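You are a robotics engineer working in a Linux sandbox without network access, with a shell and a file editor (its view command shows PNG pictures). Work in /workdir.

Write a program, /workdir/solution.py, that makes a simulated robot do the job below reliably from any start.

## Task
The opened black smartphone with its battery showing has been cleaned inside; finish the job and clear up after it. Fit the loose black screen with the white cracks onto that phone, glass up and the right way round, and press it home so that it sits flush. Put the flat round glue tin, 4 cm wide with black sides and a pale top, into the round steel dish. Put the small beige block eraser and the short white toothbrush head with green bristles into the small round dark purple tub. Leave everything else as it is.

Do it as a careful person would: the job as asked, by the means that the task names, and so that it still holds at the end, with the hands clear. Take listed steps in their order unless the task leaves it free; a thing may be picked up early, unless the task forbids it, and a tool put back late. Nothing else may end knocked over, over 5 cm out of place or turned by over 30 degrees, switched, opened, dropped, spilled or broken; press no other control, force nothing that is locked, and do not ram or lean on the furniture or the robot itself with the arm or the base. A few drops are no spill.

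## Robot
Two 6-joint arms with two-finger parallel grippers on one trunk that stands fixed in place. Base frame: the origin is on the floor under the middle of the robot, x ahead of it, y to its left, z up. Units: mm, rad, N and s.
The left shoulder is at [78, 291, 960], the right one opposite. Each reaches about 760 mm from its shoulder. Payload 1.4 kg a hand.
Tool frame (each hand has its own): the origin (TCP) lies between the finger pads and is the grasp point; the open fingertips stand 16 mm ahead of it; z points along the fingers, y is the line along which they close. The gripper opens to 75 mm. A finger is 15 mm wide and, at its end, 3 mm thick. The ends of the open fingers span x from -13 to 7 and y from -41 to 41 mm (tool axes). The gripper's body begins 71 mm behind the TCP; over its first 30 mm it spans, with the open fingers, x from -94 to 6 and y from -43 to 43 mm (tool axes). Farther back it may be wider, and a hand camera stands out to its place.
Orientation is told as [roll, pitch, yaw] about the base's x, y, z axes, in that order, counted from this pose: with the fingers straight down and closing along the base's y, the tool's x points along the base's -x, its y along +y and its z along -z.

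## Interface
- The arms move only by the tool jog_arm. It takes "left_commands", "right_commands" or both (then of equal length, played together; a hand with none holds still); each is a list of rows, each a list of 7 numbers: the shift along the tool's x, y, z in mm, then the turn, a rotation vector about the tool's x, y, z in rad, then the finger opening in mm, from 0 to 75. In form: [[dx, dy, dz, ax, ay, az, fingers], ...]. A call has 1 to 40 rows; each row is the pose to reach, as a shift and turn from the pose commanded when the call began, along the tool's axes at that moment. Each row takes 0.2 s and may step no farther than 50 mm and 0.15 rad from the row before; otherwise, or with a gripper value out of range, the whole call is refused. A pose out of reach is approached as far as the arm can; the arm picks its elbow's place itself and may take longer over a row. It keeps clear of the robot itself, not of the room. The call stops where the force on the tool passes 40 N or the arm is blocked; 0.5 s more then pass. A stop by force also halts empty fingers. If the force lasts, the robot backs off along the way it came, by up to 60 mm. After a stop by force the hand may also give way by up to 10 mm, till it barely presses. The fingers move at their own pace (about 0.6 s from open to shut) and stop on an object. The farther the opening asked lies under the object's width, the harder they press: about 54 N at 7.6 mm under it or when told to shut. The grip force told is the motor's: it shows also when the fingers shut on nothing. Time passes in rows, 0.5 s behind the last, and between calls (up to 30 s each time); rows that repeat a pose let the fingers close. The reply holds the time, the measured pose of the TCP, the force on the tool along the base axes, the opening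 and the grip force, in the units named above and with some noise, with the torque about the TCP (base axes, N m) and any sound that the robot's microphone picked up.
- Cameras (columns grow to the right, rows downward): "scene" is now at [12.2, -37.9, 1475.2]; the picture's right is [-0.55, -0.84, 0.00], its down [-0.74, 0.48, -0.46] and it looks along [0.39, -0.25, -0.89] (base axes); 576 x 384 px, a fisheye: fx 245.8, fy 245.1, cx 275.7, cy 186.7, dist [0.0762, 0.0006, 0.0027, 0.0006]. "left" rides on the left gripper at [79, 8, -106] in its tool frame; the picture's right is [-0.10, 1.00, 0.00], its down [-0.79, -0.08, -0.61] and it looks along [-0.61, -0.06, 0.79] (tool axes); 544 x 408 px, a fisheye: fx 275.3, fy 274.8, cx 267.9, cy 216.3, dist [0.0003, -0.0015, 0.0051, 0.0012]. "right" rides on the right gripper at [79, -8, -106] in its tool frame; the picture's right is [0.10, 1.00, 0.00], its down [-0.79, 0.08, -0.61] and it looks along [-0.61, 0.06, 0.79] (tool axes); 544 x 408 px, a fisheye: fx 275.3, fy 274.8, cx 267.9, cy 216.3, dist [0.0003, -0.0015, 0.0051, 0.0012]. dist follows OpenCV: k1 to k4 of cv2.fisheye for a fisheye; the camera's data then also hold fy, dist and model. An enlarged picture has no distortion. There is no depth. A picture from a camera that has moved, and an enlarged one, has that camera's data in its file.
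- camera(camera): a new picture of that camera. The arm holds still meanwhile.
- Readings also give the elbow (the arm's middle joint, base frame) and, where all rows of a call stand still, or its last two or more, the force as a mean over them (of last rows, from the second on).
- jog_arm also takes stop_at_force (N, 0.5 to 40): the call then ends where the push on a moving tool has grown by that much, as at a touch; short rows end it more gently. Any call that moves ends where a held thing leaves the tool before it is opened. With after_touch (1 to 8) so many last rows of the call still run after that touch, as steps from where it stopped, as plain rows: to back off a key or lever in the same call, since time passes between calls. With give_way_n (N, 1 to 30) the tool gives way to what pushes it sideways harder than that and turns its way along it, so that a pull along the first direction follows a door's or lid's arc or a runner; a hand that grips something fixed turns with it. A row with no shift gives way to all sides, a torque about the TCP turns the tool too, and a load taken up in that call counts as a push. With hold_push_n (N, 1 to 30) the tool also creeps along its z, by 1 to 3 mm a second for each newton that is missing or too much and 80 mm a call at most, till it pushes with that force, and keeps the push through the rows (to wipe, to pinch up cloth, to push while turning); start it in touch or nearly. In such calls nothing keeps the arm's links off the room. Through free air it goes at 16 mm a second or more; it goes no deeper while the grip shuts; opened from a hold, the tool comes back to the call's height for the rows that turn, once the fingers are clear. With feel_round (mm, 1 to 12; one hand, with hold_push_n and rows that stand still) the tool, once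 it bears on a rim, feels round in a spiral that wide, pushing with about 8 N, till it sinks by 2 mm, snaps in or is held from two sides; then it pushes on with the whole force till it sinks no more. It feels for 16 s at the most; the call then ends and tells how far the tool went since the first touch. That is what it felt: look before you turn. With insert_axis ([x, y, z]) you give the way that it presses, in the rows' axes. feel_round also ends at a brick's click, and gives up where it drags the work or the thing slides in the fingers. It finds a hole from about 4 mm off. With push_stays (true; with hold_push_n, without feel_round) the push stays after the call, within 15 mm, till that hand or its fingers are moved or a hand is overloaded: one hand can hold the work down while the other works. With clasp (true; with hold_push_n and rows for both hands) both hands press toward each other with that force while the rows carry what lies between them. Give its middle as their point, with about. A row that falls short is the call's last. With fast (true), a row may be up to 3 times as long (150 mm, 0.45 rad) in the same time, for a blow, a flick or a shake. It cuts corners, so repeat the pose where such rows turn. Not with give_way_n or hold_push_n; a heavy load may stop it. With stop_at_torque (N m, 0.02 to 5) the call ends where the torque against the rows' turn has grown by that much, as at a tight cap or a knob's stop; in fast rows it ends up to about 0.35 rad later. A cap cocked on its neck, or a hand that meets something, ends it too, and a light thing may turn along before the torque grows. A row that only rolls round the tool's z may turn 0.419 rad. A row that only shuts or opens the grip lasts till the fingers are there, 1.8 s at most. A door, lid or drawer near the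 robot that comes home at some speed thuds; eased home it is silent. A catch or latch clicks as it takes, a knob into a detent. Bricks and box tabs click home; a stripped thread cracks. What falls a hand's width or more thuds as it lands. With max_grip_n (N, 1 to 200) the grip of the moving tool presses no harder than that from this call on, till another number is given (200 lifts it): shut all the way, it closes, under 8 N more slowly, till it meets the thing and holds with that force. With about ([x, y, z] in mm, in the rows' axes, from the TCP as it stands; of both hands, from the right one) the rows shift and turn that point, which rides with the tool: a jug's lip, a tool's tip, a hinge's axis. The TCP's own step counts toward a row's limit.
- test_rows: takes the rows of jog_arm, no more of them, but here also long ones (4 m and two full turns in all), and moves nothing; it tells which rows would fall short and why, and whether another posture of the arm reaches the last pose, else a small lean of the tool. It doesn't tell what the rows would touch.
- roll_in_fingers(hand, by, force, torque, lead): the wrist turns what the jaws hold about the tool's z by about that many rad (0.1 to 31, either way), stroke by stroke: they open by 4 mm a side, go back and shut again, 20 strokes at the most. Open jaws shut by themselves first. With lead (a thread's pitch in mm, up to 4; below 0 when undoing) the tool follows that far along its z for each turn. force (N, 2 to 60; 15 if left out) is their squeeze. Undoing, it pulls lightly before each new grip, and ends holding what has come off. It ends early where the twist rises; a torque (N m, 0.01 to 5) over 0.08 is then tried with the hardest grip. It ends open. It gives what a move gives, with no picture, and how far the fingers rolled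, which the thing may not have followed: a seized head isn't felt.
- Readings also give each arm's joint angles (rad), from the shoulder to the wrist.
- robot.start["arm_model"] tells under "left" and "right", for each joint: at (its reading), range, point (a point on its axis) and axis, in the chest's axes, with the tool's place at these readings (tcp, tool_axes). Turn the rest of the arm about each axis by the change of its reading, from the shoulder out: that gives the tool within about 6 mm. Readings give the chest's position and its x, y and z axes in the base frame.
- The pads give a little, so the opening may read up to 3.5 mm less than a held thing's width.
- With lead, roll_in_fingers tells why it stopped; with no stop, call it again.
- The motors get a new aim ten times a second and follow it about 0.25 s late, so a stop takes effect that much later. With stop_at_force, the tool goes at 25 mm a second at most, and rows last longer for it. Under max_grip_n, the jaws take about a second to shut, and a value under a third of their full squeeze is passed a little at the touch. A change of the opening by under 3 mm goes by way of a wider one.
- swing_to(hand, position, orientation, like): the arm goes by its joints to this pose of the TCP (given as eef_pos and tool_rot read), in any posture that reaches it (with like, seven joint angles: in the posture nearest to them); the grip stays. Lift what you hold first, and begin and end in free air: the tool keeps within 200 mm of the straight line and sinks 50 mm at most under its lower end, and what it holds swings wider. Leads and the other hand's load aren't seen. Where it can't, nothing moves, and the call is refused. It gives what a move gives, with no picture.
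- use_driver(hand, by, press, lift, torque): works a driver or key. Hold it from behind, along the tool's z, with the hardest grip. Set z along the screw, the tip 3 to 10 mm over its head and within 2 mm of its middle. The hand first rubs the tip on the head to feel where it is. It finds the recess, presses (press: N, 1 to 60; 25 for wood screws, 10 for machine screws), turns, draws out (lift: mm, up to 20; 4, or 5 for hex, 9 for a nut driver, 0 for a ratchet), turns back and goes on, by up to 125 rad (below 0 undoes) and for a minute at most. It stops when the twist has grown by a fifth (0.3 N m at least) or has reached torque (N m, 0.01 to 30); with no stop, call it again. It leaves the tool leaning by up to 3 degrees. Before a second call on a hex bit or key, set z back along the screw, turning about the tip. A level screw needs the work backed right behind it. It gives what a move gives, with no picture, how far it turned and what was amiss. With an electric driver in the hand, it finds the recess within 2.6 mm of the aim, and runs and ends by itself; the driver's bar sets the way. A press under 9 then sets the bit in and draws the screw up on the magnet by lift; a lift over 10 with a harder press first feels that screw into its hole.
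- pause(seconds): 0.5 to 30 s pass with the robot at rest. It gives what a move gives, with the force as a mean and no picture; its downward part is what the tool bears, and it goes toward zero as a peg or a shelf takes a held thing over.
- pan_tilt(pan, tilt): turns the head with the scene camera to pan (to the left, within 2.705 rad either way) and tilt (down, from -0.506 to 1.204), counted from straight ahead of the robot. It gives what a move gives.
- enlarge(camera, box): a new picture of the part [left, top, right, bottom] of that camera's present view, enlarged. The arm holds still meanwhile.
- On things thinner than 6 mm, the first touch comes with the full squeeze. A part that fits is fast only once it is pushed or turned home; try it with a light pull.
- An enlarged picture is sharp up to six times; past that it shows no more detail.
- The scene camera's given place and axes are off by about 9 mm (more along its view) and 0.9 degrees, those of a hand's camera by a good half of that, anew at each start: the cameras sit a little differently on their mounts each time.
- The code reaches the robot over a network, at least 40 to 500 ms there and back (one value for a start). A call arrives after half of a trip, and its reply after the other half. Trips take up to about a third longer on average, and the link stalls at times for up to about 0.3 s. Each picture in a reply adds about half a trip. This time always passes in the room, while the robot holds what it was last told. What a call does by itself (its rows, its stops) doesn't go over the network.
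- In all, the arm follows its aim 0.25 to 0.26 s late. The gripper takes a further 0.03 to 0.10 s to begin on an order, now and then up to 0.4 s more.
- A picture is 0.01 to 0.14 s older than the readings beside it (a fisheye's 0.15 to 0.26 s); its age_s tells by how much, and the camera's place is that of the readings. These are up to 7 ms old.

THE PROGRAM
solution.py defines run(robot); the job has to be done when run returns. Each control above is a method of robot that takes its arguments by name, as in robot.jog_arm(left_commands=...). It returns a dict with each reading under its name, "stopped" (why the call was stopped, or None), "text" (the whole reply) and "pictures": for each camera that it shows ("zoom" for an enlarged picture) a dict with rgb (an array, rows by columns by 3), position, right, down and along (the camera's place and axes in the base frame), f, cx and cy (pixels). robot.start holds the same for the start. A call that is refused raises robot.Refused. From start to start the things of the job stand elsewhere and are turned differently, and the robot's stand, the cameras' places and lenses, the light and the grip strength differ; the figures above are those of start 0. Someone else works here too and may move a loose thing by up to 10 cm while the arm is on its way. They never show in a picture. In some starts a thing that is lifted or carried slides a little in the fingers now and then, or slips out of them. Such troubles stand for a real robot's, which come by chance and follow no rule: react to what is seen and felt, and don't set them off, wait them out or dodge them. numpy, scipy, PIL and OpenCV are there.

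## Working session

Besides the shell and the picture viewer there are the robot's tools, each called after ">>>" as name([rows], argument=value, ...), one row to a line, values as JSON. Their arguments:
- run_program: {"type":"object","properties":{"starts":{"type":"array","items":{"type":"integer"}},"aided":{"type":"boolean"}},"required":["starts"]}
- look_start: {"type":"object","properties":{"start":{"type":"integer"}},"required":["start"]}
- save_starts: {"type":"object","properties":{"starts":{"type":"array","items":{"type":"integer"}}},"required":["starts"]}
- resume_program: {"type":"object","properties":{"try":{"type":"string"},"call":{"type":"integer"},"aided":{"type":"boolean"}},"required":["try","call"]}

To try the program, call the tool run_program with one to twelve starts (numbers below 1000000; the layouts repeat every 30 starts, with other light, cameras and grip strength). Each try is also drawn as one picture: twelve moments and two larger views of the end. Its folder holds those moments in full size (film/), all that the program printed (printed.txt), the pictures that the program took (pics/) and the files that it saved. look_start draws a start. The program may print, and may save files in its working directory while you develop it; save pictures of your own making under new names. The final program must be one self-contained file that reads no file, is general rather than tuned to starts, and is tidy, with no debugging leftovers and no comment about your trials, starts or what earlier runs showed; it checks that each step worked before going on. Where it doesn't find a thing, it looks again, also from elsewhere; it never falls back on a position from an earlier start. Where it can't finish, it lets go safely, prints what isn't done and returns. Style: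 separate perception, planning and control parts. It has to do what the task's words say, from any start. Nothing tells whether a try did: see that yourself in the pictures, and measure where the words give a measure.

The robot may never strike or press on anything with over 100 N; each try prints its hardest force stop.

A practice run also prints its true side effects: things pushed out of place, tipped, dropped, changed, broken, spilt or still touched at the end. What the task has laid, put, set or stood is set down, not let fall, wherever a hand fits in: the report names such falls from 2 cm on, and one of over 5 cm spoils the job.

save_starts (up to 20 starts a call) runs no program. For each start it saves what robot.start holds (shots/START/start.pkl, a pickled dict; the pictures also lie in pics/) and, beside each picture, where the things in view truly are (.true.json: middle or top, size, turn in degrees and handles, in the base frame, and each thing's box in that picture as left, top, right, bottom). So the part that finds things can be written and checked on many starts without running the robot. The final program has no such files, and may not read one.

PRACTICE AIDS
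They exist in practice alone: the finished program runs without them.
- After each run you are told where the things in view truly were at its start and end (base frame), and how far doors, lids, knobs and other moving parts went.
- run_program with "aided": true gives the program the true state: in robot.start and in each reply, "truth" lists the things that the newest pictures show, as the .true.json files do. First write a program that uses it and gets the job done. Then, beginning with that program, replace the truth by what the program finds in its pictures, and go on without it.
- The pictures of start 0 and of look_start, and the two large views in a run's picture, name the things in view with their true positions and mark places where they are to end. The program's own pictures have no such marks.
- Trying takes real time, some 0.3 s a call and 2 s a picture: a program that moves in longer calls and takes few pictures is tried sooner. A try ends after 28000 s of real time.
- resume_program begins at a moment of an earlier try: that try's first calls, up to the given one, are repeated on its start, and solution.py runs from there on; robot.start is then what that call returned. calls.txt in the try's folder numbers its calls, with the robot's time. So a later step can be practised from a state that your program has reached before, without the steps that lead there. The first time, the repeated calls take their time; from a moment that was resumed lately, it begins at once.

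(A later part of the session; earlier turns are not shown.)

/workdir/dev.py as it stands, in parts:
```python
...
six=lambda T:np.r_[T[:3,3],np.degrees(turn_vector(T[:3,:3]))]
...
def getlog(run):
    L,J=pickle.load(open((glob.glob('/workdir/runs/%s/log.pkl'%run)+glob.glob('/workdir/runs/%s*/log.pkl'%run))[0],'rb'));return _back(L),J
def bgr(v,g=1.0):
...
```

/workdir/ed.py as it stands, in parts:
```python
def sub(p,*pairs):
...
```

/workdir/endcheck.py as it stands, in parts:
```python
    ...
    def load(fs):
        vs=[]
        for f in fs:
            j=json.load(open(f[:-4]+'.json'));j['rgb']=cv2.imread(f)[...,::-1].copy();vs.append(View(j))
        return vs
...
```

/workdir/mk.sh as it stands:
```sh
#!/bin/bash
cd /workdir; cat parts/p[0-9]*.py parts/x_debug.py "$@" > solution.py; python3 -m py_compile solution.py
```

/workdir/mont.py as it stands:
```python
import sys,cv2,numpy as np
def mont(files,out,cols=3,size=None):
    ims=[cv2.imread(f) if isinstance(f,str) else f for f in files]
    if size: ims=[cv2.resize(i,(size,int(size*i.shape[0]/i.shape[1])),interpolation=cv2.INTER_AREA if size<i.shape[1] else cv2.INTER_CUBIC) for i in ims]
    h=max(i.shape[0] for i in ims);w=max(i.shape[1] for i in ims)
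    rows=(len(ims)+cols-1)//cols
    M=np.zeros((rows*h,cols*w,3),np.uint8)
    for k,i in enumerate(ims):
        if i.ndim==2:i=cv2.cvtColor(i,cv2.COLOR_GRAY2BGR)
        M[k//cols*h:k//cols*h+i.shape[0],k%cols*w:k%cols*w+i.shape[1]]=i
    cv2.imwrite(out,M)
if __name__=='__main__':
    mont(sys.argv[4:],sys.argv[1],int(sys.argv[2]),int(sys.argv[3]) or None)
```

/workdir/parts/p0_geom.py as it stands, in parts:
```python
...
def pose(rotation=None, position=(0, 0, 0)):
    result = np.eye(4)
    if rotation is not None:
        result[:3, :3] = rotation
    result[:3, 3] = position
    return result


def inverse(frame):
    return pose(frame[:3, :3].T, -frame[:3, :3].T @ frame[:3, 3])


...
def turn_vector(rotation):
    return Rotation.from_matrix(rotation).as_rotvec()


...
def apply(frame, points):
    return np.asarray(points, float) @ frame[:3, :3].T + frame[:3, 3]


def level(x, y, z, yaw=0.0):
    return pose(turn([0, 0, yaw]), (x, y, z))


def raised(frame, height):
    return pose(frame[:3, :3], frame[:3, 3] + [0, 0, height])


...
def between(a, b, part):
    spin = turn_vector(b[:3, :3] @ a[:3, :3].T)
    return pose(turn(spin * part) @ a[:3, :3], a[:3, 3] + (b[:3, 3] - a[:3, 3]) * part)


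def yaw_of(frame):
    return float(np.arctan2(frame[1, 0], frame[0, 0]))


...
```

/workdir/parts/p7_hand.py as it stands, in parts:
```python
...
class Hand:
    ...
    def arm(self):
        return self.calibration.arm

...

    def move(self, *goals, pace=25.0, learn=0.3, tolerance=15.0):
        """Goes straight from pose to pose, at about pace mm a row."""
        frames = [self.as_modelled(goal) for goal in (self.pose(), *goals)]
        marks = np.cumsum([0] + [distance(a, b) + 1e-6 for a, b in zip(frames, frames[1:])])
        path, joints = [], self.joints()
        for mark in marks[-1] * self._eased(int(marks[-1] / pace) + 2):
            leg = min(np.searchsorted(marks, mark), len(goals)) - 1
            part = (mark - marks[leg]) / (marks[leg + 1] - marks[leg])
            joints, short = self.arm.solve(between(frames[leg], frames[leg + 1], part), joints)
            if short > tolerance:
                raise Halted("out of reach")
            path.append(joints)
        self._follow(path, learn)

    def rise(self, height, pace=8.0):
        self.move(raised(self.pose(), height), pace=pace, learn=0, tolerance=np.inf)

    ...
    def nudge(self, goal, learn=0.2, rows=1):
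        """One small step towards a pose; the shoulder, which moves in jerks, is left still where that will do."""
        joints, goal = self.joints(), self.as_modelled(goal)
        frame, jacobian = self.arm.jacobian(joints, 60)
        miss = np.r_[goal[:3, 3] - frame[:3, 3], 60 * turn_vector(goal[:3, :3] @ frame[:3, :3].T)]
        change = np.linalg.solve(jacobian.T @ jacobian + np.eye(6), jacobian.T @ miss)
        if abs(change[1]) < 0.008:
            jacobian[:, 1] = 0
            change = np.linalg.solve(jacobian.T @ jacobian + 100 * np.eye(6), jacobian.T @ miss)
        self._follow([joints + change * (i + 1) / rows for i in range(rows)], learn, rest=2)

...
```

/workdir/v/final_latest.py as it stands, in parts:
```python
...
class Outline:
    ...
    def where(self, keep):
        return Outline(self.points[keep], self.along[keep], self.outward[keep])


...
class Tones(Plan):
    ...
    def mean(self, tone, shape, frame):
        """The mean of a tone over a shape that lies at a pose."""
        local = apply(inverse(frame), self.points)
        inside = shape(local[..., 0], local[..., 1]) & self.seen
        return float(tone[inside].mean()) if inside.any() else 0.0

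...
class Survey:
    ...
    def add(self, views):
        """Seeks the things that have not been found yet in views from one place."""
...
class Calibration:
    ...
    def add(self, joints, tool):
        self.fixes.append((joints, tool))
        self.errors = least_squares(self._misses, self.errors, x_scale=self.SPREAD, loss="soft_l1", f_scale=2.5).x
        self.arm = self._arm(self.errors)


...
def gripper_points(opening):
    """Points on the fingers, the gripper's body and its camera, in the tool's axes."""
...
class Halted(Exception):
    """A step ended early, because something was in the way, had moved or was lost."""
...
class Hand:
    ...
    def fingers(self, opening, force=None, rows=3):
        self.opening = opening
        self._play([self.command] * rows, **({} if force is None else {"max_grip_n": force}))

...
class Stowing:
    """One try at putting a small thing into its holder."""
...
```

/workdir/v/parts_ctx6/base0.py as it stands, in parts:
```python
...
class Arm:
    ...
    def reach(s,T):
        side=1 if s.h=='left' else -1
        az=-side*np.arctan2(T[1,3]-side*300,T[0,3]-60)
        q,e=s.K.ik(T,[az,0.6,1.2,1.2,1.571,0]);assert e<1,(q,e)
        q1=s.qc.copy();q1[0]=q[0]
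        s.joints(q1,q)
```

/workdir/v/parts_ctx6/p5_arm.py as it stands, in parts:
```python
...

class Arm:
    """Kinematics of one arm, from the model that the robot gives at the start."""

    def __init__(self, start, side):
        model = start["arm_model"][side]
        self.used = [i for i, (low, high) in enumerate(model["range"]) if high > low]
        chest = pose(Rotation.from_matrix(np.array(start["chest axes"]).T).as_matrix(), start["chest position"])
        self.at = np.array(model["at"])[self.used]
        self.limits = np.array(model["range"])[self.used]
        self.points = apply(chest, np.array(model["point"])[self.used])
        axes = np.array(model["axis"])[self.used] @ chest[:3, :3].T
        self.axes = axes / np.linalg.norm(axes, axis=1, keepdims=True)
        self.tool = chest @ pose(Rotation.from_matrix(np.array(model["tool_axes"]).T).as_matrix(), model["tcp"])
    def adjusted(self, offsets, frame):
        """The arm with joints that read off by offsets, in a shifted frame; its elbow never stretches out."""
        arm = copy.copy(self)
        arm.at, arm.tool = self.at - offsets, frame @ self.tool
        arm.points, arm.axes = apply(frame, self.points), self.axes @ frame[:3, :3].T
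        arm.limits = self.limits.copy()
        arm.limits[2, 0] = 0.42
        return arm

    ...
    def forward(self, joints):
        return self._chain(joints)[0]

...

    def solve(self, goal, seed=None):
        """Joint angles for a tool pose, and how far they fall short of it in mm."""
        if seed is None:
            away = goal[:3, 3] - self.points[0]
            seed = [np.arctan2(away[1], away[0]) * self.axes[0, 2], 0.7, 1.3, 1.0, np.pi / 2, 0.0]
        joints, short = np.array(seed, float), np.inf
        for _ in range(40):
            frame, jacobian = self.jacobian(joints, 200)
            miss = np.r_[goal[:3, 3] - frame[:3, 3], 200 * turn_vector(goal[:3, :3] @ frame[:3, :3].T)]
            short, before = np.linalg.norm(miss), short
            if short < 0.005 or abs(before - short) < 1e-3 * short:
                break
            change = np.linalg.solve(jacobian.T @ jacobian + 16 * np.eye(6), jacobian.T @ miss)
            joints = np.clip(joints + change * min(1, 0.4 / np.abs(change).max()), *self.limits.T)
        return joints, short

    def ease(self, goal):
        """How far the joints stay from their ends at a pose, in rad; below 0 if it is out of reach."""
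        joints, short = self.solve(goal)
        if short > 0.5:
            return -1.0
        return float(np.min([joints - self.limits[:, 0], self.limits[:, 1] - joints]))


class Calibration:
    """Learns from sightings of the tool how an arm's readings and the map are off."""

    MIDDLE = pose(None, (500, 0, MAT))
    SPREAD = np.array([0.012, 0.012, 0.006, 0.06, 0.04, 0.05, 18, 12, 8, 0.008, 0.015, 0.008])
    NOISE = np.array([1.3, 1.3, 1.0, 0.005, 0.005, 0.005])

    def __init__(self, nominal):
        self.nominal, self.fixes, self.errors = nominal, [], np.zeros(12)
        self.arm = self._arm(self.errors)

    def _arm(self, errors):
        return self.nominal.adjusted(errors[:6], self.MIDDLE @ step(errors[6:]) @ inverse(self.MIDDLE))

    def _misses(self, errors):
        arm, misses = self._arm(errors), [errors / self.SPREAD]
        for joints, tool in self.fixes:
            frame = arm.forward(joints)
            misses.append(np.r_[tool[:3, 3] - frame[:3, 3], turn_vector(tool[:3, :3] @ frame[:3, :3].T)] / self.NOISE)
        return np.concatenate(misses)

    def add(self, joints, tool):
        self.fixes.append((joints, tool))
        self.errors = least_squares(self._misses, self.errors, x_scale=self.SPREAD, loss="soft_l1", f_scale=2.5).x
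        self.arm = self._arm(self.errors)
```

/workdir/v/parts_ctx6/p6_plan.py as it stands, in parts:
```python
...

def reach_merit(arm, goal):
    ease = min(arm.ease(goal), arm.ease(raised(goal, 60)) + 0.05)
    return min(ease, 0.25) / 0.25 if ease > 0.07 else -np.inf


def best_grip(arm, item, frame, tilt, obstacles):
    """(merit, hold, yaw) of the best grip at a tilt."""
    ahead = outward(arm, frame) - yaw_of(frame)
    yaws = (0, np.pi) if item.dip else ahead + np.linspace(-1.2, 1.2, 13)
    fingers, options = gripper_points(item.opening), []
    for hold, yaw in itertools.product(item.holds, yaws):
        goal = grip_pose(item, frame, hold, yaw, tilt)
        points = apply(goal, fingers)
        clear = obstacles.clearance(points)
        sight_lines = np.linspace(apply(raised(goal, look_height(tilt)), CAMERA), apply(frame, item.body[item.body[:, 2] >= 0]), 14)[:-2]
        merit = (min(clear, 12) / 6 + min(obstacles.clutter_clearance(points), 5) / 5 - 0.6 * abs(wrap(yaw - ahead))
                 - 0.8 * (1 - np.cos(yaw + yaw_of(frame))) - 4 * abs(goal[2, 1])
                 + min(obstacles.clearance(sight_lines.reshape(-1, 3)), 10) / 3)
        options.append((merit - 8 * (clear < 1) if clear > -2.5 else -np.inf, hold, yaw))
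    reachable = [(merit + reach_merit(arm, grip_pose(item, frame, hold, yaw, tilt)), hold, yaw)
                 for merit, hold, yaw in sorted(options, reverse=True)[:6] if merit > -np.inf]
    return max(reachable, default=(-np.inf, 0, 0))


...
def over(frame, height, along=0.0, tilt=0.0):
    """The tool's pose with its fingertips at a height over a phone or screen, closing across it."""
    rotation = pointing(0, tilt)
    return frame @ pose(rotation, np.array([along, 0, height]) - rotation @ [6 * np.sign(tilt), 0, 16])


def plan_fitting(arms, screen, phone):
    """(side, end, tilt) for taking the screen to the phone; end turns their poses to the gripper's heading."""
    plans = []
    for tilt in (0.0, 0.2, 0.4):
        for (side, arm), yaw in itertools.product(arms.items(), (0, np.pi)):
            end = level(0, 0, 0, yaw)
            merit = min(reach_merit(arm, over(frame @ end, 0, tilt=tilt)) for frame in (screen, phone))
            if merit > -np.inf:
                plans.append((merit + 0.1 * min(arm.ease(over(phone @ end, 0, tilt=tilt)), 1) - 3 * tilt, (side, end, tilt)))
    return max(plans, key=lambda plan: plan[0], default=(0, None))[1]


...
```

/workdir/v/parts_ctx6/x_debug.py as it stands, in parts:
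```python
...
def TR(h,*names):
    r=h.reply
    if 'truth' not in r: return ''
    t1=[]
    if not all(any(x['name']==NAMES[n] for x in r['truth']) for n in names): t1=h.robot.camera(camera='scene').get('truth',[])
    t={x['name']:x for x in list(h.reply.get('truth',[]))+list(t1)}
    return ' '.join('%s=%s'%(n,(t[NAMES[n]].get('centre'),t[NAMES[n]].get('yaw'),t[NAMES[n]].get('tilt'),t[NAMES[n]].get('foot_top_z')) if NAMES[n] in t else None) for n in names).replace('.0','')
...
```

View /workdir/v/m.png

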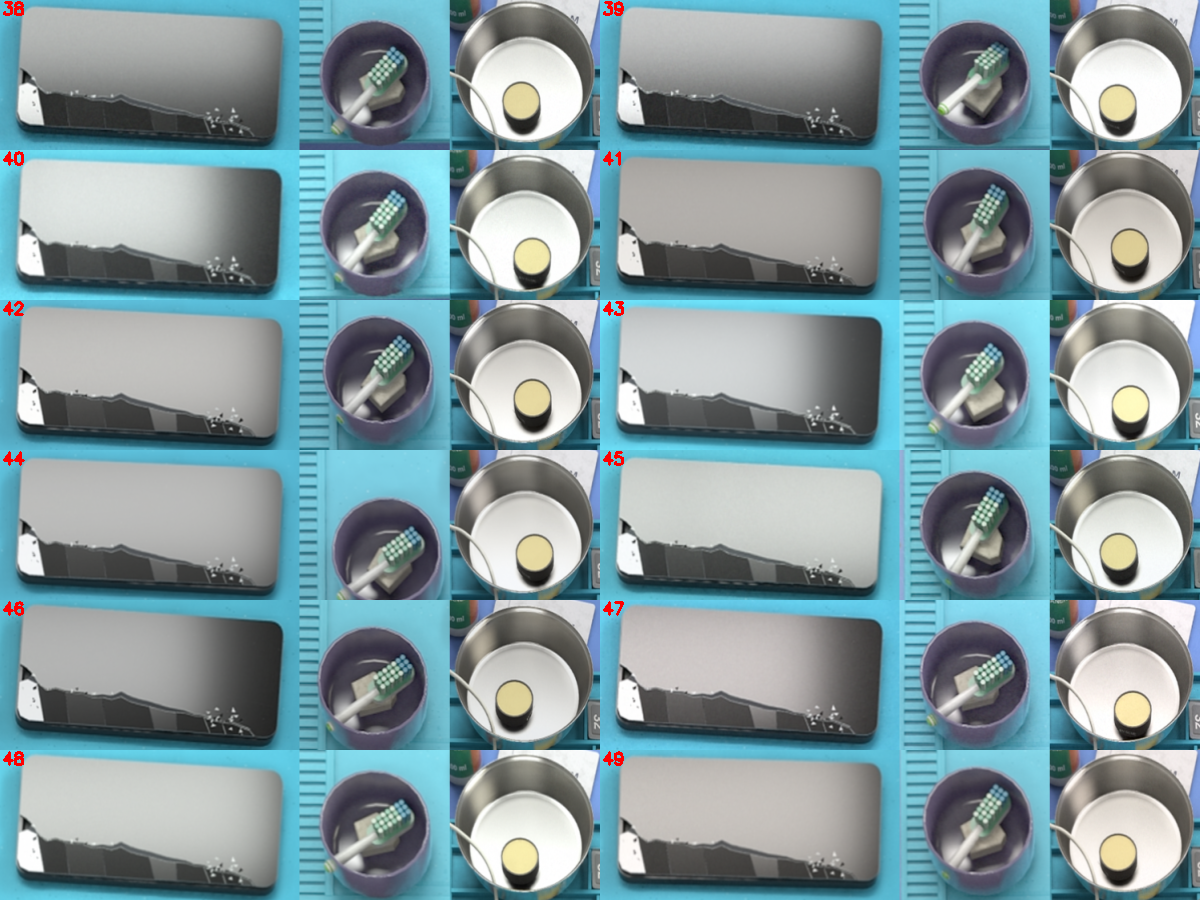

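```bash
cd /workdir && cat > a.py <<'EOF'
from dev import *
L,J=getlog('029_start44')
calls=open('runs/029_start44/calls.txt').read().split('\n')
print([c for c in calls if c and 150<float(c.split()[1])<200])
for i,j in enumerate(J):
    side,cmd,joints,sag,f,raw,read,fc,tq=j
    if side=='right' and read[1,3]>20 and i<95: print(i,'cmd',cmd.round(2),'j',joints.round(2),'pos',read[:3,3].round(0),'f',np.round(f,0))
k=[l for l in L if l[0]=='sight'][0];print(six(k[3]),six(k[4]),six(k[5]))
EOF
python3 a.py; sed -n '1,/PLAN tin/p' runs/029_start44/say.txt | cut -c1-200
```

```text
['79 161.9 s jog_arm', '80 163.6 s jog_arm', '81 163.8 s camera', '82 167.3 s jog_arm', '83 167.5 s camera', '84 169.4 s jog_arm', '85 170.7 s jog_arm', '86 172.1 s jog_arm', '87 173.4 s jog_arm', '88 174.7 s jog_arm', '89 176.0 s jog_arm', '90 177.3 s jog_arm', '91 178.6 s jog_arm', '92 180.7 s jog_arm', '93 180.8 s camera', '94 183.8 s jog_arm', '95 185.5 s jog_arm', '96 187.8 s jog_arm', '97 189.8 s jog_arm', '98 191.5 s jog_arm', '99 194.3 s jog_arm']
42 cmd [0.79 1.2  0.42 1.12 1.58 0.02] j [0.79 1.18 0.44 1.12 1.58 0.02] pos [457. 102. 866.] f [-3. -2. -1.]
43 cmd [0.79 1.22 0.41 1.12 1.58 0.02] j [0.79 1.2  0.43 1.11 1.58 0.02] pos [459. 105. 862.] f [-4. -5. -1.]
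44 cmd [0.8  1.31 0.42 1.02 1.58 0.03] j [0.8  1.3  0.44 1.01 1.58 0.03] pos [462. 112. 809.] f [ 4.  4. -1.]
45 cmd [0.81 1.32 0.44 0.99 1.58 0.03] j [0.8  1.3  0.45 0.98 1.58 0.03] pos [465. 116. 808.] f [-5. -6.  0.]
46 cmd [0.81 1.3  0.45 0.98 1.58 0.03] j [0.8  1.3  0.44 0.99 1.58 0.03] pos [466. 118. 811.] f [-7. -7. -0.]
47 cmd [0.8  1.3  0.45 0.98 1.58 0.03] j [0.8  1.32 0.47 0.97 1.58 0.03] pos [462. 115. 792.] f [10.  9. -2.]
48 cmd [0.8  1.29 0.44 0.99 1.58 0.03] j [0.8  1.28 0.47 0.97 1.58 0.03] pos [466. 118. 811.] f [-1. -1. -2.]
49 cmd [0.8  1.32 0.43 0.99 1.58 0.03] j [0.8  1.3  0.46 0.97 1.58 0.03] pos [466. 119. 806.] f [ 1. -0. -1.]
50 cmd [0.8  1.31 0.44 0.99 1.58 0.03] j [0.8  1.3  0.44 0.99 1.58 0.03] pos [465. 118. 812.] f [-6. -8.  0.]
51 cmd [0.81 1.3  0.45 0.98 1.58 0.03] j [0.8  1.32 0.47 0.97 1.58 0.03] pos [462. 115. 794.] f [10. 10. -2.]
52 cmd [0.81 1.29 0.43 0.99 1.58 0.03] j [0.8  1.29 0.47 0.98 1.58 0.03] pos [463. 116. 806.] f [-4. -4. -2.]
53 cmd [0.8  1.32 0.5  0.93 1.58 0.03] j [0.8  1.31 0.49 0.93 1.58 0.03] pos [464. 118. 792.] f [ 0. -0.  2.]
54 cmd [0.8  1.32 0.5  0.93 1.58 0.03] j [0.8  1.32 0.47 0.94 1.58 0.03] pos [465. 120. 791.] f [9. 7. 1.]
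55 cmd [0.8  1.32 0.5  0.93 1.58 0.03] j [0.8  1.32 0.47 0.94 1.58 0.03] pos [465. 120. 791.] f [8. 7. 2.]
56 cmd [0.79 1.22 0.57 0.93 1.57 0.02] j [0.8  1.25 0.55 0.95 1.58 0.02] pos [462. 111. 807.] f [11. 12. -1.]
57 cmd [0.8  1.23 0.62 0.87 1.57 0.02] j [0.8  1.25 0.6  0.88 1.58 0.02] pos [463. 113. 795.] f [ 5.  6. -1.]
58 cmd [0.8  1.23 0.62 0.87 1.57 0.02] j [0.8  1.25 0.61 0.88 1.57 0.02] pos [462. 112. 794.] f [-2.  0. -1.]
59 cmd [0.79 1.32 0.4  1.22 1.57 0.02] j [0.8  1.29 0.42 1.2  1.57 0.02] pos [434.  82. 812.] f [-4. -4.  1.]
62 cmd [ 0.72  0.86  1.13  0.65  1.37 -0.38] j [ 0.72  0.85  1.13  0.65  1.38 -0.37] pos [464.  73. 863.] f [-3. -2.  1.]
63 cmd [ 0.72  0.91  1.22  0.5   1.37 -0.36] j [ 0.72  0.9   1.21  0.51  1.38 -0.37] pos [463.  77. 822.] f [-1. -2.  2.]
64 cmd [ 0.73  0.93  1.24  0.46  1.38 -0.35] j [ 0.72  0.91  1.24  0.47  1.38 -0.36] pos [462.  78. 808.] f [ 1. -0.  2.]
65 cmd [ 0.73  0.92  1.24  0.46  1.38 -0.35] j [ 0.73  0.91  1.23  0.47  1.38 -0.36] pos [461.  80. 809.] f [-2. -1.  0.]
66 cmd [ 0.73  0.92  1.25  0.46  1.38 -0.36] j [ 0.73  0.91  1.24  0.47  1.38 -0.36] pos [461.  79. 809.] f [-1. -2.  0.]
67 cmd [ 0.73  0.92  1.25  0.46  1.38 -0.35] j [ 0.73  0.91  1.24  0.46  1.38 -0.36] pos [461.  79. 808.] f [1. 1. 1.]
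68 cmd [ 0.73  0.92  1.25  0.46  1.38 -0.35] j [ 0.73  0.91  1.24  0.46  1.38 -0.36] pos [460.  78. 806.] f [1. 1. 0.]
69 cmd [ 0.73  0.95  1.27  0.42  1.38 -0.35] j [ 0.73  0.94  1.26  0.43  1.38 -0.36] pos [459.  78. 791.] f [ 0. -1.  2.]
70 cmd [ 0.73  0.95  1.27  0.42  1.38 -0.35] j [ 0.73  0.94  1.27  0.42  1.38 -0.35] pos [458.  77. 790.] f [-2. -2.  2.]
71 cmd [0.52 1.16 0.76 0.39 1.58 0.03] j [0.52 1.14 0.77 0.38 1.57 0.02] pos [632.  31. 851.] f [-1. -1.  0.]
72 cmd [0.53 1.19 0.83 0.28 1.58 0.02] j [0.53 1.17 0.83 0.29 1.58 0.03] pos [632.  32. 822.] f [-0.  1.  1.]
73 cmd [0.53 1.19 0.83 0.28 1.58 0.02] j [0.53 1.18 0.83 0.29 1.58 0.03] pos [631.  32. 819.] f [-6. -4.  2.]
74 cmd [0.53 1.13 0.74 0.42 1.58 0.03] j [0.53 1.15 0.75 0.41 1.58 0.02] pos [632.  31. 853.] f [ 3.  2. -2.]
82 cmd [0.9  0.94 1.03 0.92 1.57 0.01] j [0.9  0.93 1.03 0.92 1.58 0.02] pos [370.  91. 834.] f [-1. -3.  1.]
83 cmd [0.91 0.91 1.06 0.9  1.58 0.03] j [0.91 0.93 1.05 0.91 1.58 0.03] pos [366.  92. 832.] f [5. 4. 0.]
84 cmd [0.91 0.97 1.12 0.81 1.58 0.02] j [0.91 0.96 1.11 0.81 1.58 0.02] pos [367.  94. 803.] f [0. 0. 1.]
85 cmd [0.91 0.97 1.12 0.81 1.58 0.02] j [0.91 0.96 1.11 0.81 1.58 0.02] pos [367.  93. 802.] f [0. 1. 2.]
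86 cmd [0.91 0.9  0.99 0.98 1.58 0.02] j [0.91 0.92 0.98 0.98 1.58 0.02] pos [368.  92. 852.] f [-0. -1. -2.]
[460.713  84.241 852.981 -62.878 148.49   10.908] [465.973  93.313 774.      0.      0.      0.   ] [465.894  94.282 774.      0.      0.      0.   ]
calib 0.9 [  84.9    9.3 -114.8]
calib 0.91 [  80.8   -4.6 -103.5]
SURVEY screen [384 -42 766  89] phone [460 -45 770  87] tin [466  93 774   0] eraser [587 -57 772   0] brush [522  95 766 -42] tub [392  84 797   0] dish [658  34 812   0]
  scores slab phone 0.83/1.00 slab screen 0.81/0.98 slab screen 0.82/0.98 slab phone 0.80/1.00 tin 0.97 eraser 0.75 brush 0.87 tub 0.60 dish 0.45 tin 0.05 in_eraser 0.00 in_brush 0.00
locate 92 [-2.8  4.8  2.7  1.7  1.4  1. ]
  cal left [0.1 0.2 0.  1.5 1.5 0.2] [ 6.  -5.6 -1.9] left [ 0.  -0.1 -0. ]
locate 130 [-8.3  7.9  3.5  2.6  0.7 -0.9]
  cal right [-0.   0.2  0.   2.  -0.  -1.1] [12.6 -0.6 -2.2] left [ 0.1 -0.  -0. ]
PLAN screen ('right', 0.0) [384.4 -41.6 766.3   0.    0.   88.6] [460.4 -45.  770.   -0.1   0.1  86.9]
locate 137 [-0.4 -4.1 -0.4  0.3  0.4  0. ]
  cal right [ 0.2  0.4  0.1  2.4 -0.8 -0.8] [17.5 -4.9 -2. ] left [-0.  -1.  -0.4]
see [71 99] ds [-0.3 -0.7 -1.1  1.2  0.5  0.1] dp [-0.1 -0.2 -0.6 -0. ] rel [-0.9 75.5 -3.6  1.7  0.2  1.9]
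see [ 74 100] ds [ 0.2  1.   0.6  0.3  0.2 -0. ] dp [ 0.2  0.9 -0.   0.1] rel [-0.8 75.6 -2.9  2.   0.5  1.8]
on glass [ 1.   0.8 -0.8]
see [ 69 100] ds [ 0.3 -0.  -0.1 -0.1  0.3 -0. ] dp [ 0.4 -0.3 -0.3  0.1] rel [-0.8 75.9 -2.9  1.8  0.8  1.8]
closing at [1.3 1.7 3.3] 
width 69.3
see [ 67 100] ds [ 1.   0.   1.  -0.   0.4  0. ] dp [-0.3 -0.3  0.7  0. ] rel [-1.  77.5 11.8  2.   1.6  1.8]
see [95  0] ds [ 0.2 -0.3 -2.   0.2 -1.3  0.1] dp [0. 0. 0. 0.] rel [-8.3 -0.6 10.3  0.5 -1.3  0.2]
held [  1.7  -0.2 -13.7   0.3  -0.4   0.1] 
see [ 95 100] ds [ 0.3 -0.  -0.1  0.   0.1 -0. ] dp [1.7 0.5 0.2 0.2] rel [ 9.9 -0.6  9.2  0.3 -0.  -0.3]
see [ 99 100] ds [-0.4 -0.   0.4 -0.1 -0.3 -0. ] dp [-2.2 -1.7 -0.2 -0.2] rel [ 0.3  4.1  1.8  0.3  0.  -0.1]
see [ 96 100] ds [ 0.2  0.1 -0.3  0.  -0.2  0. ] dp [ 0.1 -0.3  0.8 -0. ] rel [ 0.9 -0.1  4.9 -0.1 -0.3  0.4]
down 
laid 
!! 130.2 None ['heard: snap']
pressed 1 [ 0.1 -0.7  2.9] [-1.3, -0.8, 3.2] 
SURVEY screen [461 -45 772  87] tin [466  93 774   0] eraser [587 -57 772   0] brush [522  95 766 -42] tub [392  84 797   0] dish [658  34 812   0]
  scores slab screen 0.87/1.00 tin 0.97 eraser 0.75 brush 0.87 tub 0.61 dish 0.45 tin 0.05 in_eraser 0.00 in_brush 0.00
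PLAN tin ('right', np.float64(0.8), 0.35, 0)
```

```bash
cd /workdir && cat > a.py <<'EOF'
from dev import *
import os
for d in sorted(glob.glob('runs/02[6789]_start*')):
    L,J=pickle.load(open(d+'/log.pkl','rb'))
    low=[(j[0][0],round(j[2][2],2),j[6][:3,3].round().astype(int).tolist()) for j in J if j[2][2]<0.62]
    plans=[l.split('PLAN ')[1].replace('np.float64','').replace("'",'') for l in open(d+'/say.txt').read().split('\n') if l.startswith('PLAN') and 'screen' not in l]
    print(d[5:],len(low),min(low,key=lambda x:x[1]) if low else round(min(j[2][2] for j in J),2),' '.join(plans).replace('right','R').replace('left','L').replace(', ',' '))
EOF
python3 a.py; cat tplan.py
```

```text
026_start1 0 0.76 tin (L (-0.85) 0.35 0) eraser (R (0.43) 0.5 0) brush (L 0 0.5 0)
026_start10 0 1.0 tin (R (0.72) 0.5 0) eraser (R (0.36) 0.5 0) brush (L 0 0.5 0)
026_start11 3 ('r', np.float64(0.54), [457, 114, 865]) tin (R (0.81) 0.35 0) eraser (R (0.27) 0.5 0) brush (L 0 0.5 0)
026_start12 0 0.77 tin (L (0.53) 0.35 0) eraser (R (0.43) 0.5 0) brush (L 0 0.5 0) brush (L 0 0.5 0)
026_start14 0 0.86 tin (L (-0.66) 0.35 0) eraser (R (0.25) 0.5 0) brush (L 0 0.5 0)
026_start15 0 0.79 tin (L (-0.76) 0.2 0) eraser (L (-0.52) 0.6 0) brush (L 0 0.5 0)
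027_start16 0 0.66 tin (L (-1.57) 0.7 0) tin (R (1.9) 0.78 0) eraser (R (0.37) 0.5 0) eraser (R (0.36) 0.35 0) brush (L 0 0.5 0)
027_start17 0 0.98 tin (R (0.71) 0.35 0) eraser (R (0.35) 0.5 0) brush (L 0 0.5 0)
027_start18 3 ('r', np.float64(0.58), [583, -60, 852]) tin (L (0.74) 0.5 0) tin (L (0.76) 0.78 0) tin (L (-0.49) 0.35 0) eraser (R (0.42) 0.5 0) brush (L 0 0.5 0)
027_start19 0 0.64 tin (L (0.53) 0.2 0) eraser (R (0.44) 0.5 0) brush (L 0 0.5 0)
027_start20 0 0.67 tin (L (-0.47) 0.7 0) tin (R (1.35) 0.7 0) eraser (R (0.44) 0.5 0) brush (L 0 0.5 0)
027_start21 3 ('r', np.float64(0.39), [523, -71, 810]) tin (L (0.65) 0.35 0) eraser (R (0.47) 0.35 0) eraser (L (-0.88) 0.5 0) brush (L 0 0.5 0) brush (L 0 0.35 0)
027_start24 0 0.8 tin (L (0.63) 0.35 0) eraser (L (-0.53) 0.6 0) brush (L 0 0.5 0)
027_start29 0 0.87 tin (L (0.57) 0.2 0) eraser (R (0.36) 0.5 0) brush (L 0 0.5 0) brush (L 0 0.2 0)
028_start30 3 ('r', np.float64(0.54), [454, -38, 848]) tin (L (0.73) 0.35 0) eraser (R (0.43) 0.5 0) brush (L 0 0.5 0)
028_start31 0 0.7 tin (R (1.77) 0.7 0) eraser (R (0.44) 0.5 0) brush (L 0 0.5 0) brush (L 0 0.5 0)
028_start32 0 0.85 tin (R (0.86) 0.35 0) eraser (R (0.3) 0.35 0) brush (L 0 0.5 0)
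028_start33 0 0.76 tin (R (0.78) 0.5 0) eraser (R (0.45) 0.5 0) brush (L 0 0.5 0)
028_start34 0 0.85 tin (R (0.68) 0.5 0) eraser (R (0.33) 0.5 0) brush (L 0 0.5 0) brush (L 0 0.5 0)
028_start35 0 0.73 tin (L (0.84) 0.35 0) eraser (L (-0.51) 0.6 0) brush (L 0 0.5 0)
028_start36 0 0.77 tin (L (-0.09) 0.2 0) eraser (R (0.45) 0.5 0) brush (L 0 0.5 0)
028_start37 1 ('r', np.float64(0.55), [582, -102, 858]) tin (R (1.89) 0.7 0) eraser (R (0.36) 0.35 0) brush (L 0 0.5 0)
029_start38 0 0.69 tin (L (-0.76) 0.2 0) eraser (R (0.46) 0.35 0) brush (L 0 0.5 0)
029_start39 0 0.73 tin (L (-0.13) 0.35 0) eraser (R (0.29) 0.35 0) brush (L 0 0.5 0)
029_start40 1 ('r', np.float64(0.61), [577, -105, 855]) tin (R (0.72) 0.5 0) eraser (R (0.37) 0.35 0) brush (L 0 0.5 0)
029_start41 0 0.74 tin (R (0.8) 0.5 0) tin (R (1.17) 0.5 0) eraser (R (0.46) 0.5 0) brush (L 0 0.6 0)
029_start42 0 0.68 tin (L (0.53) 0.35 0) tin (R (1.34) 0.7 0) eraser (R (0.25) 0.5 0) brush (L 0 0.5 0)
029_start43 5 ('r', np.float64(0.55), [647, -27, 836]) tin (R (0.48) 0.35 0) eraser (R (0.35) 0.5 0) eraser (R (0.07) 0.5 0) eraser (R (0.47) 0.35 1) brush (L 0 0.5 0)
029_start44 18 ('r', np.float64(0.42), [434, 82, 812]) tin (R (0.8) 0.35 0) tin (R (1.16) 0.5 0) eraser (R (0.26) 0.5 0) brush (L 0 0.5 0)
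029_start45 0 0.77 tin (L (-0.78) 0.2 0) eraser (L (-0.53) 0.6 0) brush (L 0 0.5 0)
029_start46 0 0.63 tin (L (-1.57) 0.78 0) eraser (R (0.37) 0.5 0) brush (L 0 0.5 0)
029_start47 0 0.77 tin (R (0.73) 0.35 0) eraser (R (0.37) 0.35 0) brush (L 0 0.5 0)
029_start48 0 0.67 tin (L (0.73) 0.5 0) eraser (R (0.43) 0.5 0) brush (L 0 0.5 0) brush (L 0 0.5 0)
029_start49 0 0.66 tin (L (0.54) 0.2 0) eraser (R (0.44) 0.5 0) brush (L 0 0.5 0)
from dev import *
import multiprocessing as mp
def SAY(*a): pass
rng=np.random.default_rng(1)
CASES=[]
for run,st in (('025_start15',15),('025_start11',11),('023_start10',10),('025_start9',9)):
    L,J=getlog(run);start=pickle.load(open('shots/%d/start.pkl'%st,'rb'))
    s=Survey([k for k in L if k[0]=='tiles'][1][1])
    arms={h:Arm(start,h).adjusted(np.zeros(6),np.eye(4)) for h in('left','right')}
    CASES.append((st,s,arms))
def one(a):
    ci,ii,seed=a;rng=np.random.default_rng(seed)
    st,s,arms=CASES[ci];item=ITEMS[ii]
    s=copy.copy(s);s.things=dict(s.things)
    for done in ITEMS[:ii]: s.things.pop(done.name,None)
    ob=Obstacles(s,item.name);f=s.things[item.name]
    while True:
        if seed%2: p=f[:2,3]+rng.normal(size=2)*40
        else: p=f[:2,3]+(s.things[item.holder][:2,3]-f[:2,3])*rng.uniform(0,1)+rng.normal(size=2)*10
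        g=level(*p,f[2,3],rng.uniform(-np.pi,np.pi) if item.name=='brush' else 0)
        if ob.clearance(apply(g,item.body))>0.5 and apart(g,s.things[item.holder])>RADII[item.holder]: break
    s.things[item.name]=g;t=time.time()
    plan=plan_transfer(arms,item,s,ob,[])
    return st,item.name,six(g)[[0,1,5]].round(),plan and (plan.side,plan.grip_tilt,round(plan.merit,1)),round(float(ob.clearance(apply(g,item.body))),1),time.time()-t
with mp.Pool(2) as P: R=P.map(one,[(c,i,100*c+k) for c in range(4) for i in (2,) for k in range(30 if i==2 else 14)])
for n in("brush",):
    r=[x for x in R if x[1]==n];print(n,len(r),'none',sum(x[3] is None for x in r),'t %.1f'%np.mean([x[5] for x in r]))
    for x in r:
        if x[3] is None: print('  ',x[0],x[2],x[4])
```

```bash
cd /workdir && python3 - <<'EOF'
from ed import sub
sub('parts/p5_arm.py',
('''    """Kinematics of one arm, from the model that the robot gives at the start."""
''','''    """Kinematics of one arm, from the model that the robot gives at the start."""

    SHOULDER, ELBOW = 1, 2
'''),
('arm.limits[2, 0] = 0.42','arm.limits[self.ELBOW, 0] = 0.42'),
(('    def solve(self, goal, seed=None):','class Calibration:'),'''    def solve(self, goal, seed=None, lever=200):
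        """Joint angles for a tool pose, and how far they fall short of it in mm; a turn counts times lever."""
        if seed is None:
            away = goal[:3, 3] - self.points[0]
            seed = [np.arctan2(away[1], away[0]) * self.axes[0, 2], 0.7, 1.3, 1.0, np.pi / 2, 0.0]
        joints, short = np.array(seed, float), np.inf
        for _ in range(40):
            frame, jacobian = self.jacobian(joints, lever)
            miss = np.r_[goal[:3, 3] - frame[:3, 3], lever * turn_vector(goal[:3, :3] @ frame[:3, :3].T)]
            short, before = np.linalg.norm(miss), short
            if short < 0.005 or abs(before - short) < 1e-3 * short:
                break
            change = damped_step(jacobian, miss, 16)
            stuck = np.where(change < 0, joints <= self.limits[:, 0], joints >= self.limits[:, 1])
            if stuck.any():
                change = damped_step(jacobian * ~stuck, miss, 16)
            joints = np.clip(joints + change * 0.4 / max(np.abs(change).max(), 0.4), *self.limits.T)
        return joints, short

    def margins(self, goal):
        """How far each joint stays from its ends at a pose, in rad; below 0 if the pose is out of reach."""
        joints, short = self.solve(goal)
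        return np.minimum(joints - self.limits[:, 0], self.limits[:, 1] - joints) if short < 0.5 else np.full(6, -1.0)


'''),
('''class Arm:
''','''def damped_step(jacobian, miss, damping):
    return np.linalg.solve(jacobian.T @ jacobian + damping * np.eye(6), jacobian.T @ miss)


class Arm:
'''))
sub('parts/p6_plan.py',
(('def reach_merit(arm, goal):','def best_grip'),'''def reach_merit(arm, goal):
    """Rates a pose and the way up from it by the joints' margins; a nearly straight arm moves unsteadily."""
    margins = np.minimum(arm.margins(goal), arm.margins(raised(goal, 60)) + 0.05)
    if margins.min() < 0.07:
        return -np.inf
    return min(margins.min(), 0.25) / 0.25 - (max(0.36 - margins[Arm.ELBOW], 0) / 0.16) ** 2


'''),
('''                plans.append((merit + 0.1 * min(arm.ease(over(phone @ end, 0, tilt=tilt)), 1) - 3 * tilt, (side, end, tilt)))''',
'''                ease = min(arm.margins(over(phone @ end, 0, tilt=tilt)).min(), 1)
                plans.append((merit + 0.1 * ease - 3 * tilt, (side, end, tilt)))'''))
sub('parts/p7_hand.py',
('''    def move(self, *goals, pace=25.0, learn=0.3, tolerance=15.0):
        """Goes straight from pose to pose, at about pace mm a row."""''','''    def move(self, *goals, pace=25.0, learn=0.3, strict=True):
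        """Goes straight from pose to pose, at about pace mm a row; unless strict, the tool may lean to get there."""'''),
('''between(frames[leg], frames[leg + 1], part), joints)
            if short > tolerance:''','''between(frames[leg], frames[leg + 1], part), joints, 200 if strict else 20)
            if strict and short > 15:'''),
('learn=0, tolerance=np.inf)','learn=0, strict=False)'),
('''        change = np.linalg.solve(jacobian.T @ jacobian + np.eye(6), jacobian.T @ miss)
        if abs(change[1]) < 0.008:
            jacobian[:, 1] = 0
            change = np.linalg.solve(jacobian.T @ jacobian + 100 * np.eye(6), jacobian.T @ miss)
''','''        change = damped_step(jacobian, miss, 1)
        if abs(change[Arm.SHOULDER]) < 0.008:
            jacobian[:, Arm.SHOULDER] = 0
            change = damped_step(jacobian, miss, 100)
'''))
EOF
cat > a.py <<'EOF'
from dev import *
def SAY(*a): pass
for st,ph in ((0,(459,-44)),(2,(409,-44)),(4,(459,-94)),(5,(459,6)),(25,(409,6))):
    start=pickle.load(open('shots/%d/start.pkl'%st,'rb'))
    for off in (0,12,-12):
        arms={h:Arm(start,h).adjusted(np.zeros(6),np.eye(4)) for h in('left','right')}
        P=level(ph[0]+off,ph[1],770,np.radians(87));S=level(ph[0]-76+off,ph[1]+4,766,np.radians(88))
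        pl=plan_fitting(arms,S,P);arm=arms[pl[0]]
        print(ph,off,pl[0],round(yaw_of(pl[1]),1),pl[2],arm.margins(over(P@pl[1],0,tilt=pl[2])),arm.margins(over(P@pl[1],60,tilt=pl[2]))[2])
# rise at the stretch
start=pickle.load(open('shots/14/start.pkl','rb'));arm=Arm(start,'right').adjusted(np.zeros(6),np.eye(4))
j=np.array([0.8,1.25,0.61,0.88,1.57,0.02]);F=arm.forward(j)
for h in (10,20,30,40,54,80):
    j,s=arm.solve(raised(F,h),j,20);print(h,six(inverse(raised(F,h))@arm.forward(j)),j,s)
EOF
python3 a.py; sed -n '/HALTED/,/PLAN tin/p' runs/028_start30/say.txt | cut -c1-200
```

```text
(459, -44) 0 right 0.0 0.0 [2.377 0.964 0.513 0.423 1.536 1.183] 0.36306960640988434
(459, -44) 12 right 0.0 0.2 [2.441 1.067 0.688 0.614 1.375 1.129] 0.5600735020575442
(459, -44) -12 right 0.0 0.0 [2.362 1.016 0.614 0.472 1.536 1.198] 0.48363875148337093
(409, -44) 0 right 0.0 0.0 [2.313 1.149 0.87  0.595 1.536 1.248] 0.7671165310048229
(409, -44) 12 right 0.0 0.0 [2.329 1.111 0.798 0.56  1.536 1.231] 0.6889319444369582
(409, -44) -12 right 0.0 0.0 [2.295 1.185 0.938 0.626 1.536 1.265] 0.8386276952512224
(459, -94) 0 right 0.0 0.0 [2.462 1.104 0.783 0.553 1.536 1.098] 0.6724915061403387
(459, -94) 12 right 0.0 0.0 [2.475 1.057 0.694 0.511 1.536 1.085] 0.5747704368735542
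(459, -94) -12 right 0.0 0.0 [2.448 1.146 0.864 0.591 1.536 1.112] 0.7598294692259149
(459, 6) 0 left 3.1 0.2 [2.364 1.009 0.578 0.557 1.372 1.102] 0.4331167918258278
(459, 6) 12 left 3.1 0.2 [2.378 0.954 0.47  0.502 1.37  1.087] 0.29806664086271456
(459, 6) -12 left 3.1 0.2 [2.349 1.058 0.673 0.605 1.373 1.117] 0.5428624704240432
(409, 6) 0 left 3.1 0.0 [2.247 1.053 0.686 0.507 1.536 1.209] 0.565280971660713
(409, 6) 12 left 3.1 0.0 [2.264 1.01  0.603 0.467 1.536 1.192] 0.4704625267148696
(409, 6) -12 left 3.1 0.0 [2.229 1.092 0.761 0.542 1.536 1.227] 0.6483302842928342
10 [ 0.    -0.    -0.    -0.    -0.011  0.   ] [0.8   1.246 0.578 0.916 1.57  0.02 ] 0.0037045889900685163
20 [ 0.    -0.    -0.    -0.    -0.011  0.   ] [0.8   1.247 0.537 0.956 1.57  0.02 ] 0.004002311123625369
30 [ 0.    -0.    -0.    -0.    -0.012  0.   ] [0.8   1.254 0.483 1.003 1.57  0.02 ] 0.004199136164142797
40 [ 0.003 -0.    -0.    -0.002 -0.094  0.   ] [0.8   1.266 0.42  1.053 1.57  0.02 ] 0.03292430047587363
54 [ 0.024 -0.    -0.004 -0.016 -0.838  0.003] [0.8   1.239 0.42  1.066 1.57  0.02 ] 0.2936874578927904
80 [ 0.069 -0.001 -0.008 -0.048 -2.443  0.009] [0.8   1.19  0.42  1.087 1.57  0.02 ] 0.8556968324634301
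HALTED stopped in row 5 (right hand): the held thing left the tool; the commanded pose is now the measured one
SURVEY tin [434  85 774   0] eraser [551 -67 772   0] brush [489  86 766 -44] tub [356  85 797   0] dish [623  24 812   0]
  scores slab screen 0.77/0.66 tin 0.94 eraser 0.75 brush 0.86 tub 0.62 dish 0.44 tin 0.04 in_eraser 0.00 in_brush 0.00
PLAN screen ('right', 0.0) [425.1 -58.7 772.    0.    0.   87. ] [427.6 -53.2 770.    0.    0.   86.4]
locate 110 [ 1.   2.1 -1.   0.3  0.4  0.7]
  cal right [ 0.5 -0.  -0.1 -1.9  0.2 -2.2] [-36.5  -7.6   0.2] left [-1.2  0.1  0.7]
see [100 100] ds [-1.3  1.3  2.5  1.1  0.5 -1.9] dp [-0.1  2.   2.2 -0.4] rel [-6.8  1.4  2.3  0.6  0.5 -0.8]
see [100 100] ds [ 0.5 -1.7 -0.1  0.   0.1 -0. ] dp [ 0.2 -1.5 -0.1  0. ] rel [-6.6  1.2  2.3  0.4  0.4 -0.9]
on glass [-0.5 -0.2 -0. ]
see [ 99 100] ds [ 0.2 -0.1 -0.2  0.1  0.1  0.1] dp [ 0.3 -0.  -0.3  0.1] rel [-6.7  1.2  2.3  0.5  0.5 -1. ]
closing at [-0.9 -0.2  3.1] 
width 69.3
see [97  0] ds [ 0.5 -0.1 -0.5  0.  -0.1  0.3] dp [0. 0. 0. 0.] rel [-6.   0.8 13.8  0.5  0.3 -0.6]
see [96  0] ds [ 0.   0.  -0.1 -0.  -0.1 -0. ] dp [0. 0. 0. 0.] rel [-8.4  0.5 13.7  0.3 -0.  -0.2]
held [ -0.2  -0.1 -13.7   0.3  -0.    0.2] 
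see [93 98] ds [ 0.1 -0.2 -0.7  0.1 -0.5  0.1] dp [ 2.5  1.9  1.  -0.1] rel [ 8.3 -2.4  9.2  0.2 -0.6  0.3]
see [96 98] ds [-0.   0.2  0.6 -0.   0.4 -0.3] dp [-1.3 -0.7  0.4 -0.1] rel [ 2.   1.2  6.8  0.3  0.4 -0.3]
see [96 99] ds [ 0.2 -0.  -0.2 -0.   0.   0.1] dp [-0.4 -0.7  0.7 -0. ] rel [ 1.5 -0.3  7.6 -0.   0.1  0. ]
see [96 99] ds [ 0.2 -0.   0.1 -0.   0.2  0. ] dp [-0.3 -0.3  0.5 -0. ] rel [ 1.2 -0.1  6.3 -0.   0.2  0. ]
down 
laid 
pressed 0 [0.3 0.7 3.3] [0.0, 0.8, 2.7] 
!! 190.5 None ['heard: snap']
pressed 1 [1.4 0.6 3.7] [2.1, 2.2, 5.5] 
SURVEY screen [427 -53 772  86] tin [434  85 774   0] eraser [551 -67 772   0] brush [489  86 766 -44] tub [356  85 797   0] dish [623  24 812   0]
  scores slab screen 0.88/1.00 tin 0.94 eraser 0.75 brush 0.86 tub 0.62 dish 0.44 tin 0.04 in_eraser 0.00 in_brush 0.00
PLAN tin ('left', np.float64(0.73), 0.35, 0)
```

```bash
cd /workdir && grep -H 'PLAN screen' runs/02[6789]_*/say.txt | sed -E 's/runs.//; s/.say.txt:PLAN screen//; s/\[.*//' | tr '\n' ' '; cat > a.py <<'EOF'
from dev import *
for r in ('028_start35','029_start45','028_start31','029_start44','029_start42','028_start36'):
    L,J=pickle.load(open('runs/'+r+'/log.pkl','rb'))
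    print(r,[round(j[2][2],2) for j in J[8:45] if j[6][2,3]<900])
EOF
python3 a.py | sed 's/np.float64//g; s/[()]//g'
```

```text
026_start1 ('right', 0.0)  026_start10 ('right', 0.0)  026_start11 ('right', 0.0)  026_start11 ('right', 0.0)  026_start12 ('right', 0.0)  026_start14 ('right', 0.0)  026_start15 ('right', 0.2)  026_start15 ('left', 0.2)  026_start15 ('left', 0.2)  026_start15 ('left', 0.2)  027_start16 ('right', 0.0)  027_start17 ('right', 0.0)  027_start18 ('right', 0.0)  027_start19 ('right', 0.0)  027_start19 ('right', 0.0)  027_start19 ('right', 0.0)  027_start20 ('right', 0.0)  027_start21 ('right', 0.0)  027_start21 ('right', 0.0)  027_start24 ('left', 0.2)  027_start29 ('left', 0.0)  028_start30 ('right', 0.0)  028_start30 ('right', 0.0)  028_start31 ('right', 0.0)  028_start32 ('right', 0.0)  028_start33 ('right', 0.0)  028_start34 ('right', 0.0)  028_start35 ('right', 0.2)  028_start36 ('right', 0.0)  028_start37 ('right', 0.0)  029_start38 ('right', 0.0)  029_start39 ('right', 0.0)  029_start40 ('right', 0.0)  029_start41 ('right', 0.0)  029_start42 ('right', 0.0)  029_start43 ('right', 0.0)  029_start43 ('right', 0.0)  029_start44 ('right', 0.0)  029_start45 ('left', 0.2)  029_start46 ('right', 0.0)  029_start47 ('right', 0.0)  029_start48 ('right', 0.0)  029_start49 ('right', 0.0)  028_start35 [1.26, 1.38, 1.38, 1.37, 1.36, 1.37, 1.37, 1.37, 1.39, 1.39, 1.39, 1.38, 1.36, 1.01, 0.86, 0.93, 0.91, 0.91, 0.92, 0.91, 0.91, 0.88, 0.88, 0.94, 0.95, 0.91, 0.76, 1.43, 1.52, 1.53, 1.56]
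029_start45 [1.27, 1.46, 1.46, 1.47, 1.47, 1.46, 1.47, 1.48, 1.48, 1.47, 1.47, 1.45, 1.05, 0.93, 1.0, 1.02, 1.01, 1.01, 1.0, 1.01, 1.01, 1.0, 1.0, 1.0, 0.99, 0.97, 0.98, 1.01, 0.99, 0.87, 1.44, 1.51]
028_start31 [1.22, 1.37, 1.38, 1.38, 1.37, 1.37, 1.37, 1.37, 1.38, 1.38, 1.37, 1.02, 0.86, 0.92, 0.92, 0.92, 0.93, 0.93, 0.93, 0.92, 0.92, 0.92, 0.92, 0.92, 0.93, 0.93, 0.91, 0.91, 0.93, 0.94, 0.93, 0.81]
029_start44 [1.28, 1.42, 1.42, 1.44, 1.43, 1.43, 1.43, 1.43, 1.44, 1.44, 1.43, 1.1, 0.95, 1.03, 1.04, 1.03, 1.02, 1.04, 1.05, 1.04, 1.03, 1.03, 1.02, 1.01, 1.02, 1.01, 1.03, 1.01, 0.9, 0.44, 0.43, 0.44]
029_start42 [1.22, 1.37, 1.37, 1.38, 1.37, 1.38, 1.39, 1.38, 1.37, 1.36, 0.97, 0.82, 0.91, 0.91, 0.92, 0.92, 0.92, 0.91, 0.91, 0.91, 0.91, 0.91, 0.93, 0.92, 0.92, 0.92, 0.92, 0.92, 0.91, 0.88, 0.89, 0.93, 0.93]
028_start36 [1.28, 1.39, 1.39, 1.39, 1.39, 1.4, 1.4, 1.39, 1.39, 1.39, 1.42, 1.41, 1.4, 1.38, 1.06, 0.91, 0.98, 0.98, 0.96, 0.98, 0.98, 0.97, 0.96, 0.96, 0.97, 0.97, 0.95, 0.95, 0.98, 1.0, 0.98, 0.88]
```

```bash
cd /workdir && cat > x_drop.py <<'EOF'

_carry=Stowing.carry;_dropped=set()
DROP=('tin','eraser','brush')
def _carry2(self,goal):
    n=self.item.name
    if n not in DROP or n in _dropped: return _carry(self,goal)
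    _dropped.add(n)
    rng=np.random.default_rng(int(abs(self.hand.robot.start['left_eef_pos'][0]*1000+self.hand.robot.start['right_eef_pos'][1]*77))+len(n))
    way=self.obstacles.way(self.hand.pose(),goal,np.vstack([gripper_points(self.item.width),self.held]))
    k=max(2,int(len(way)*rng.uniform(0.2,0.85)))
    self.hand.move(*way[:k],pace=18)
    SAY('DROP',n,apply(self.hand.pose(),self.held).mean(0))
    self.hand.fingers(self.item.width+9,rows=4)
    self.hand.fingers(0,rows=4)
    SAY('LANDED',TR(self.hand,n))
    raise Halted('dropped '+n)
Stowing.carry=_carry2
EOF
./mk.sh x_drop.py
```

```text
(no output)
```

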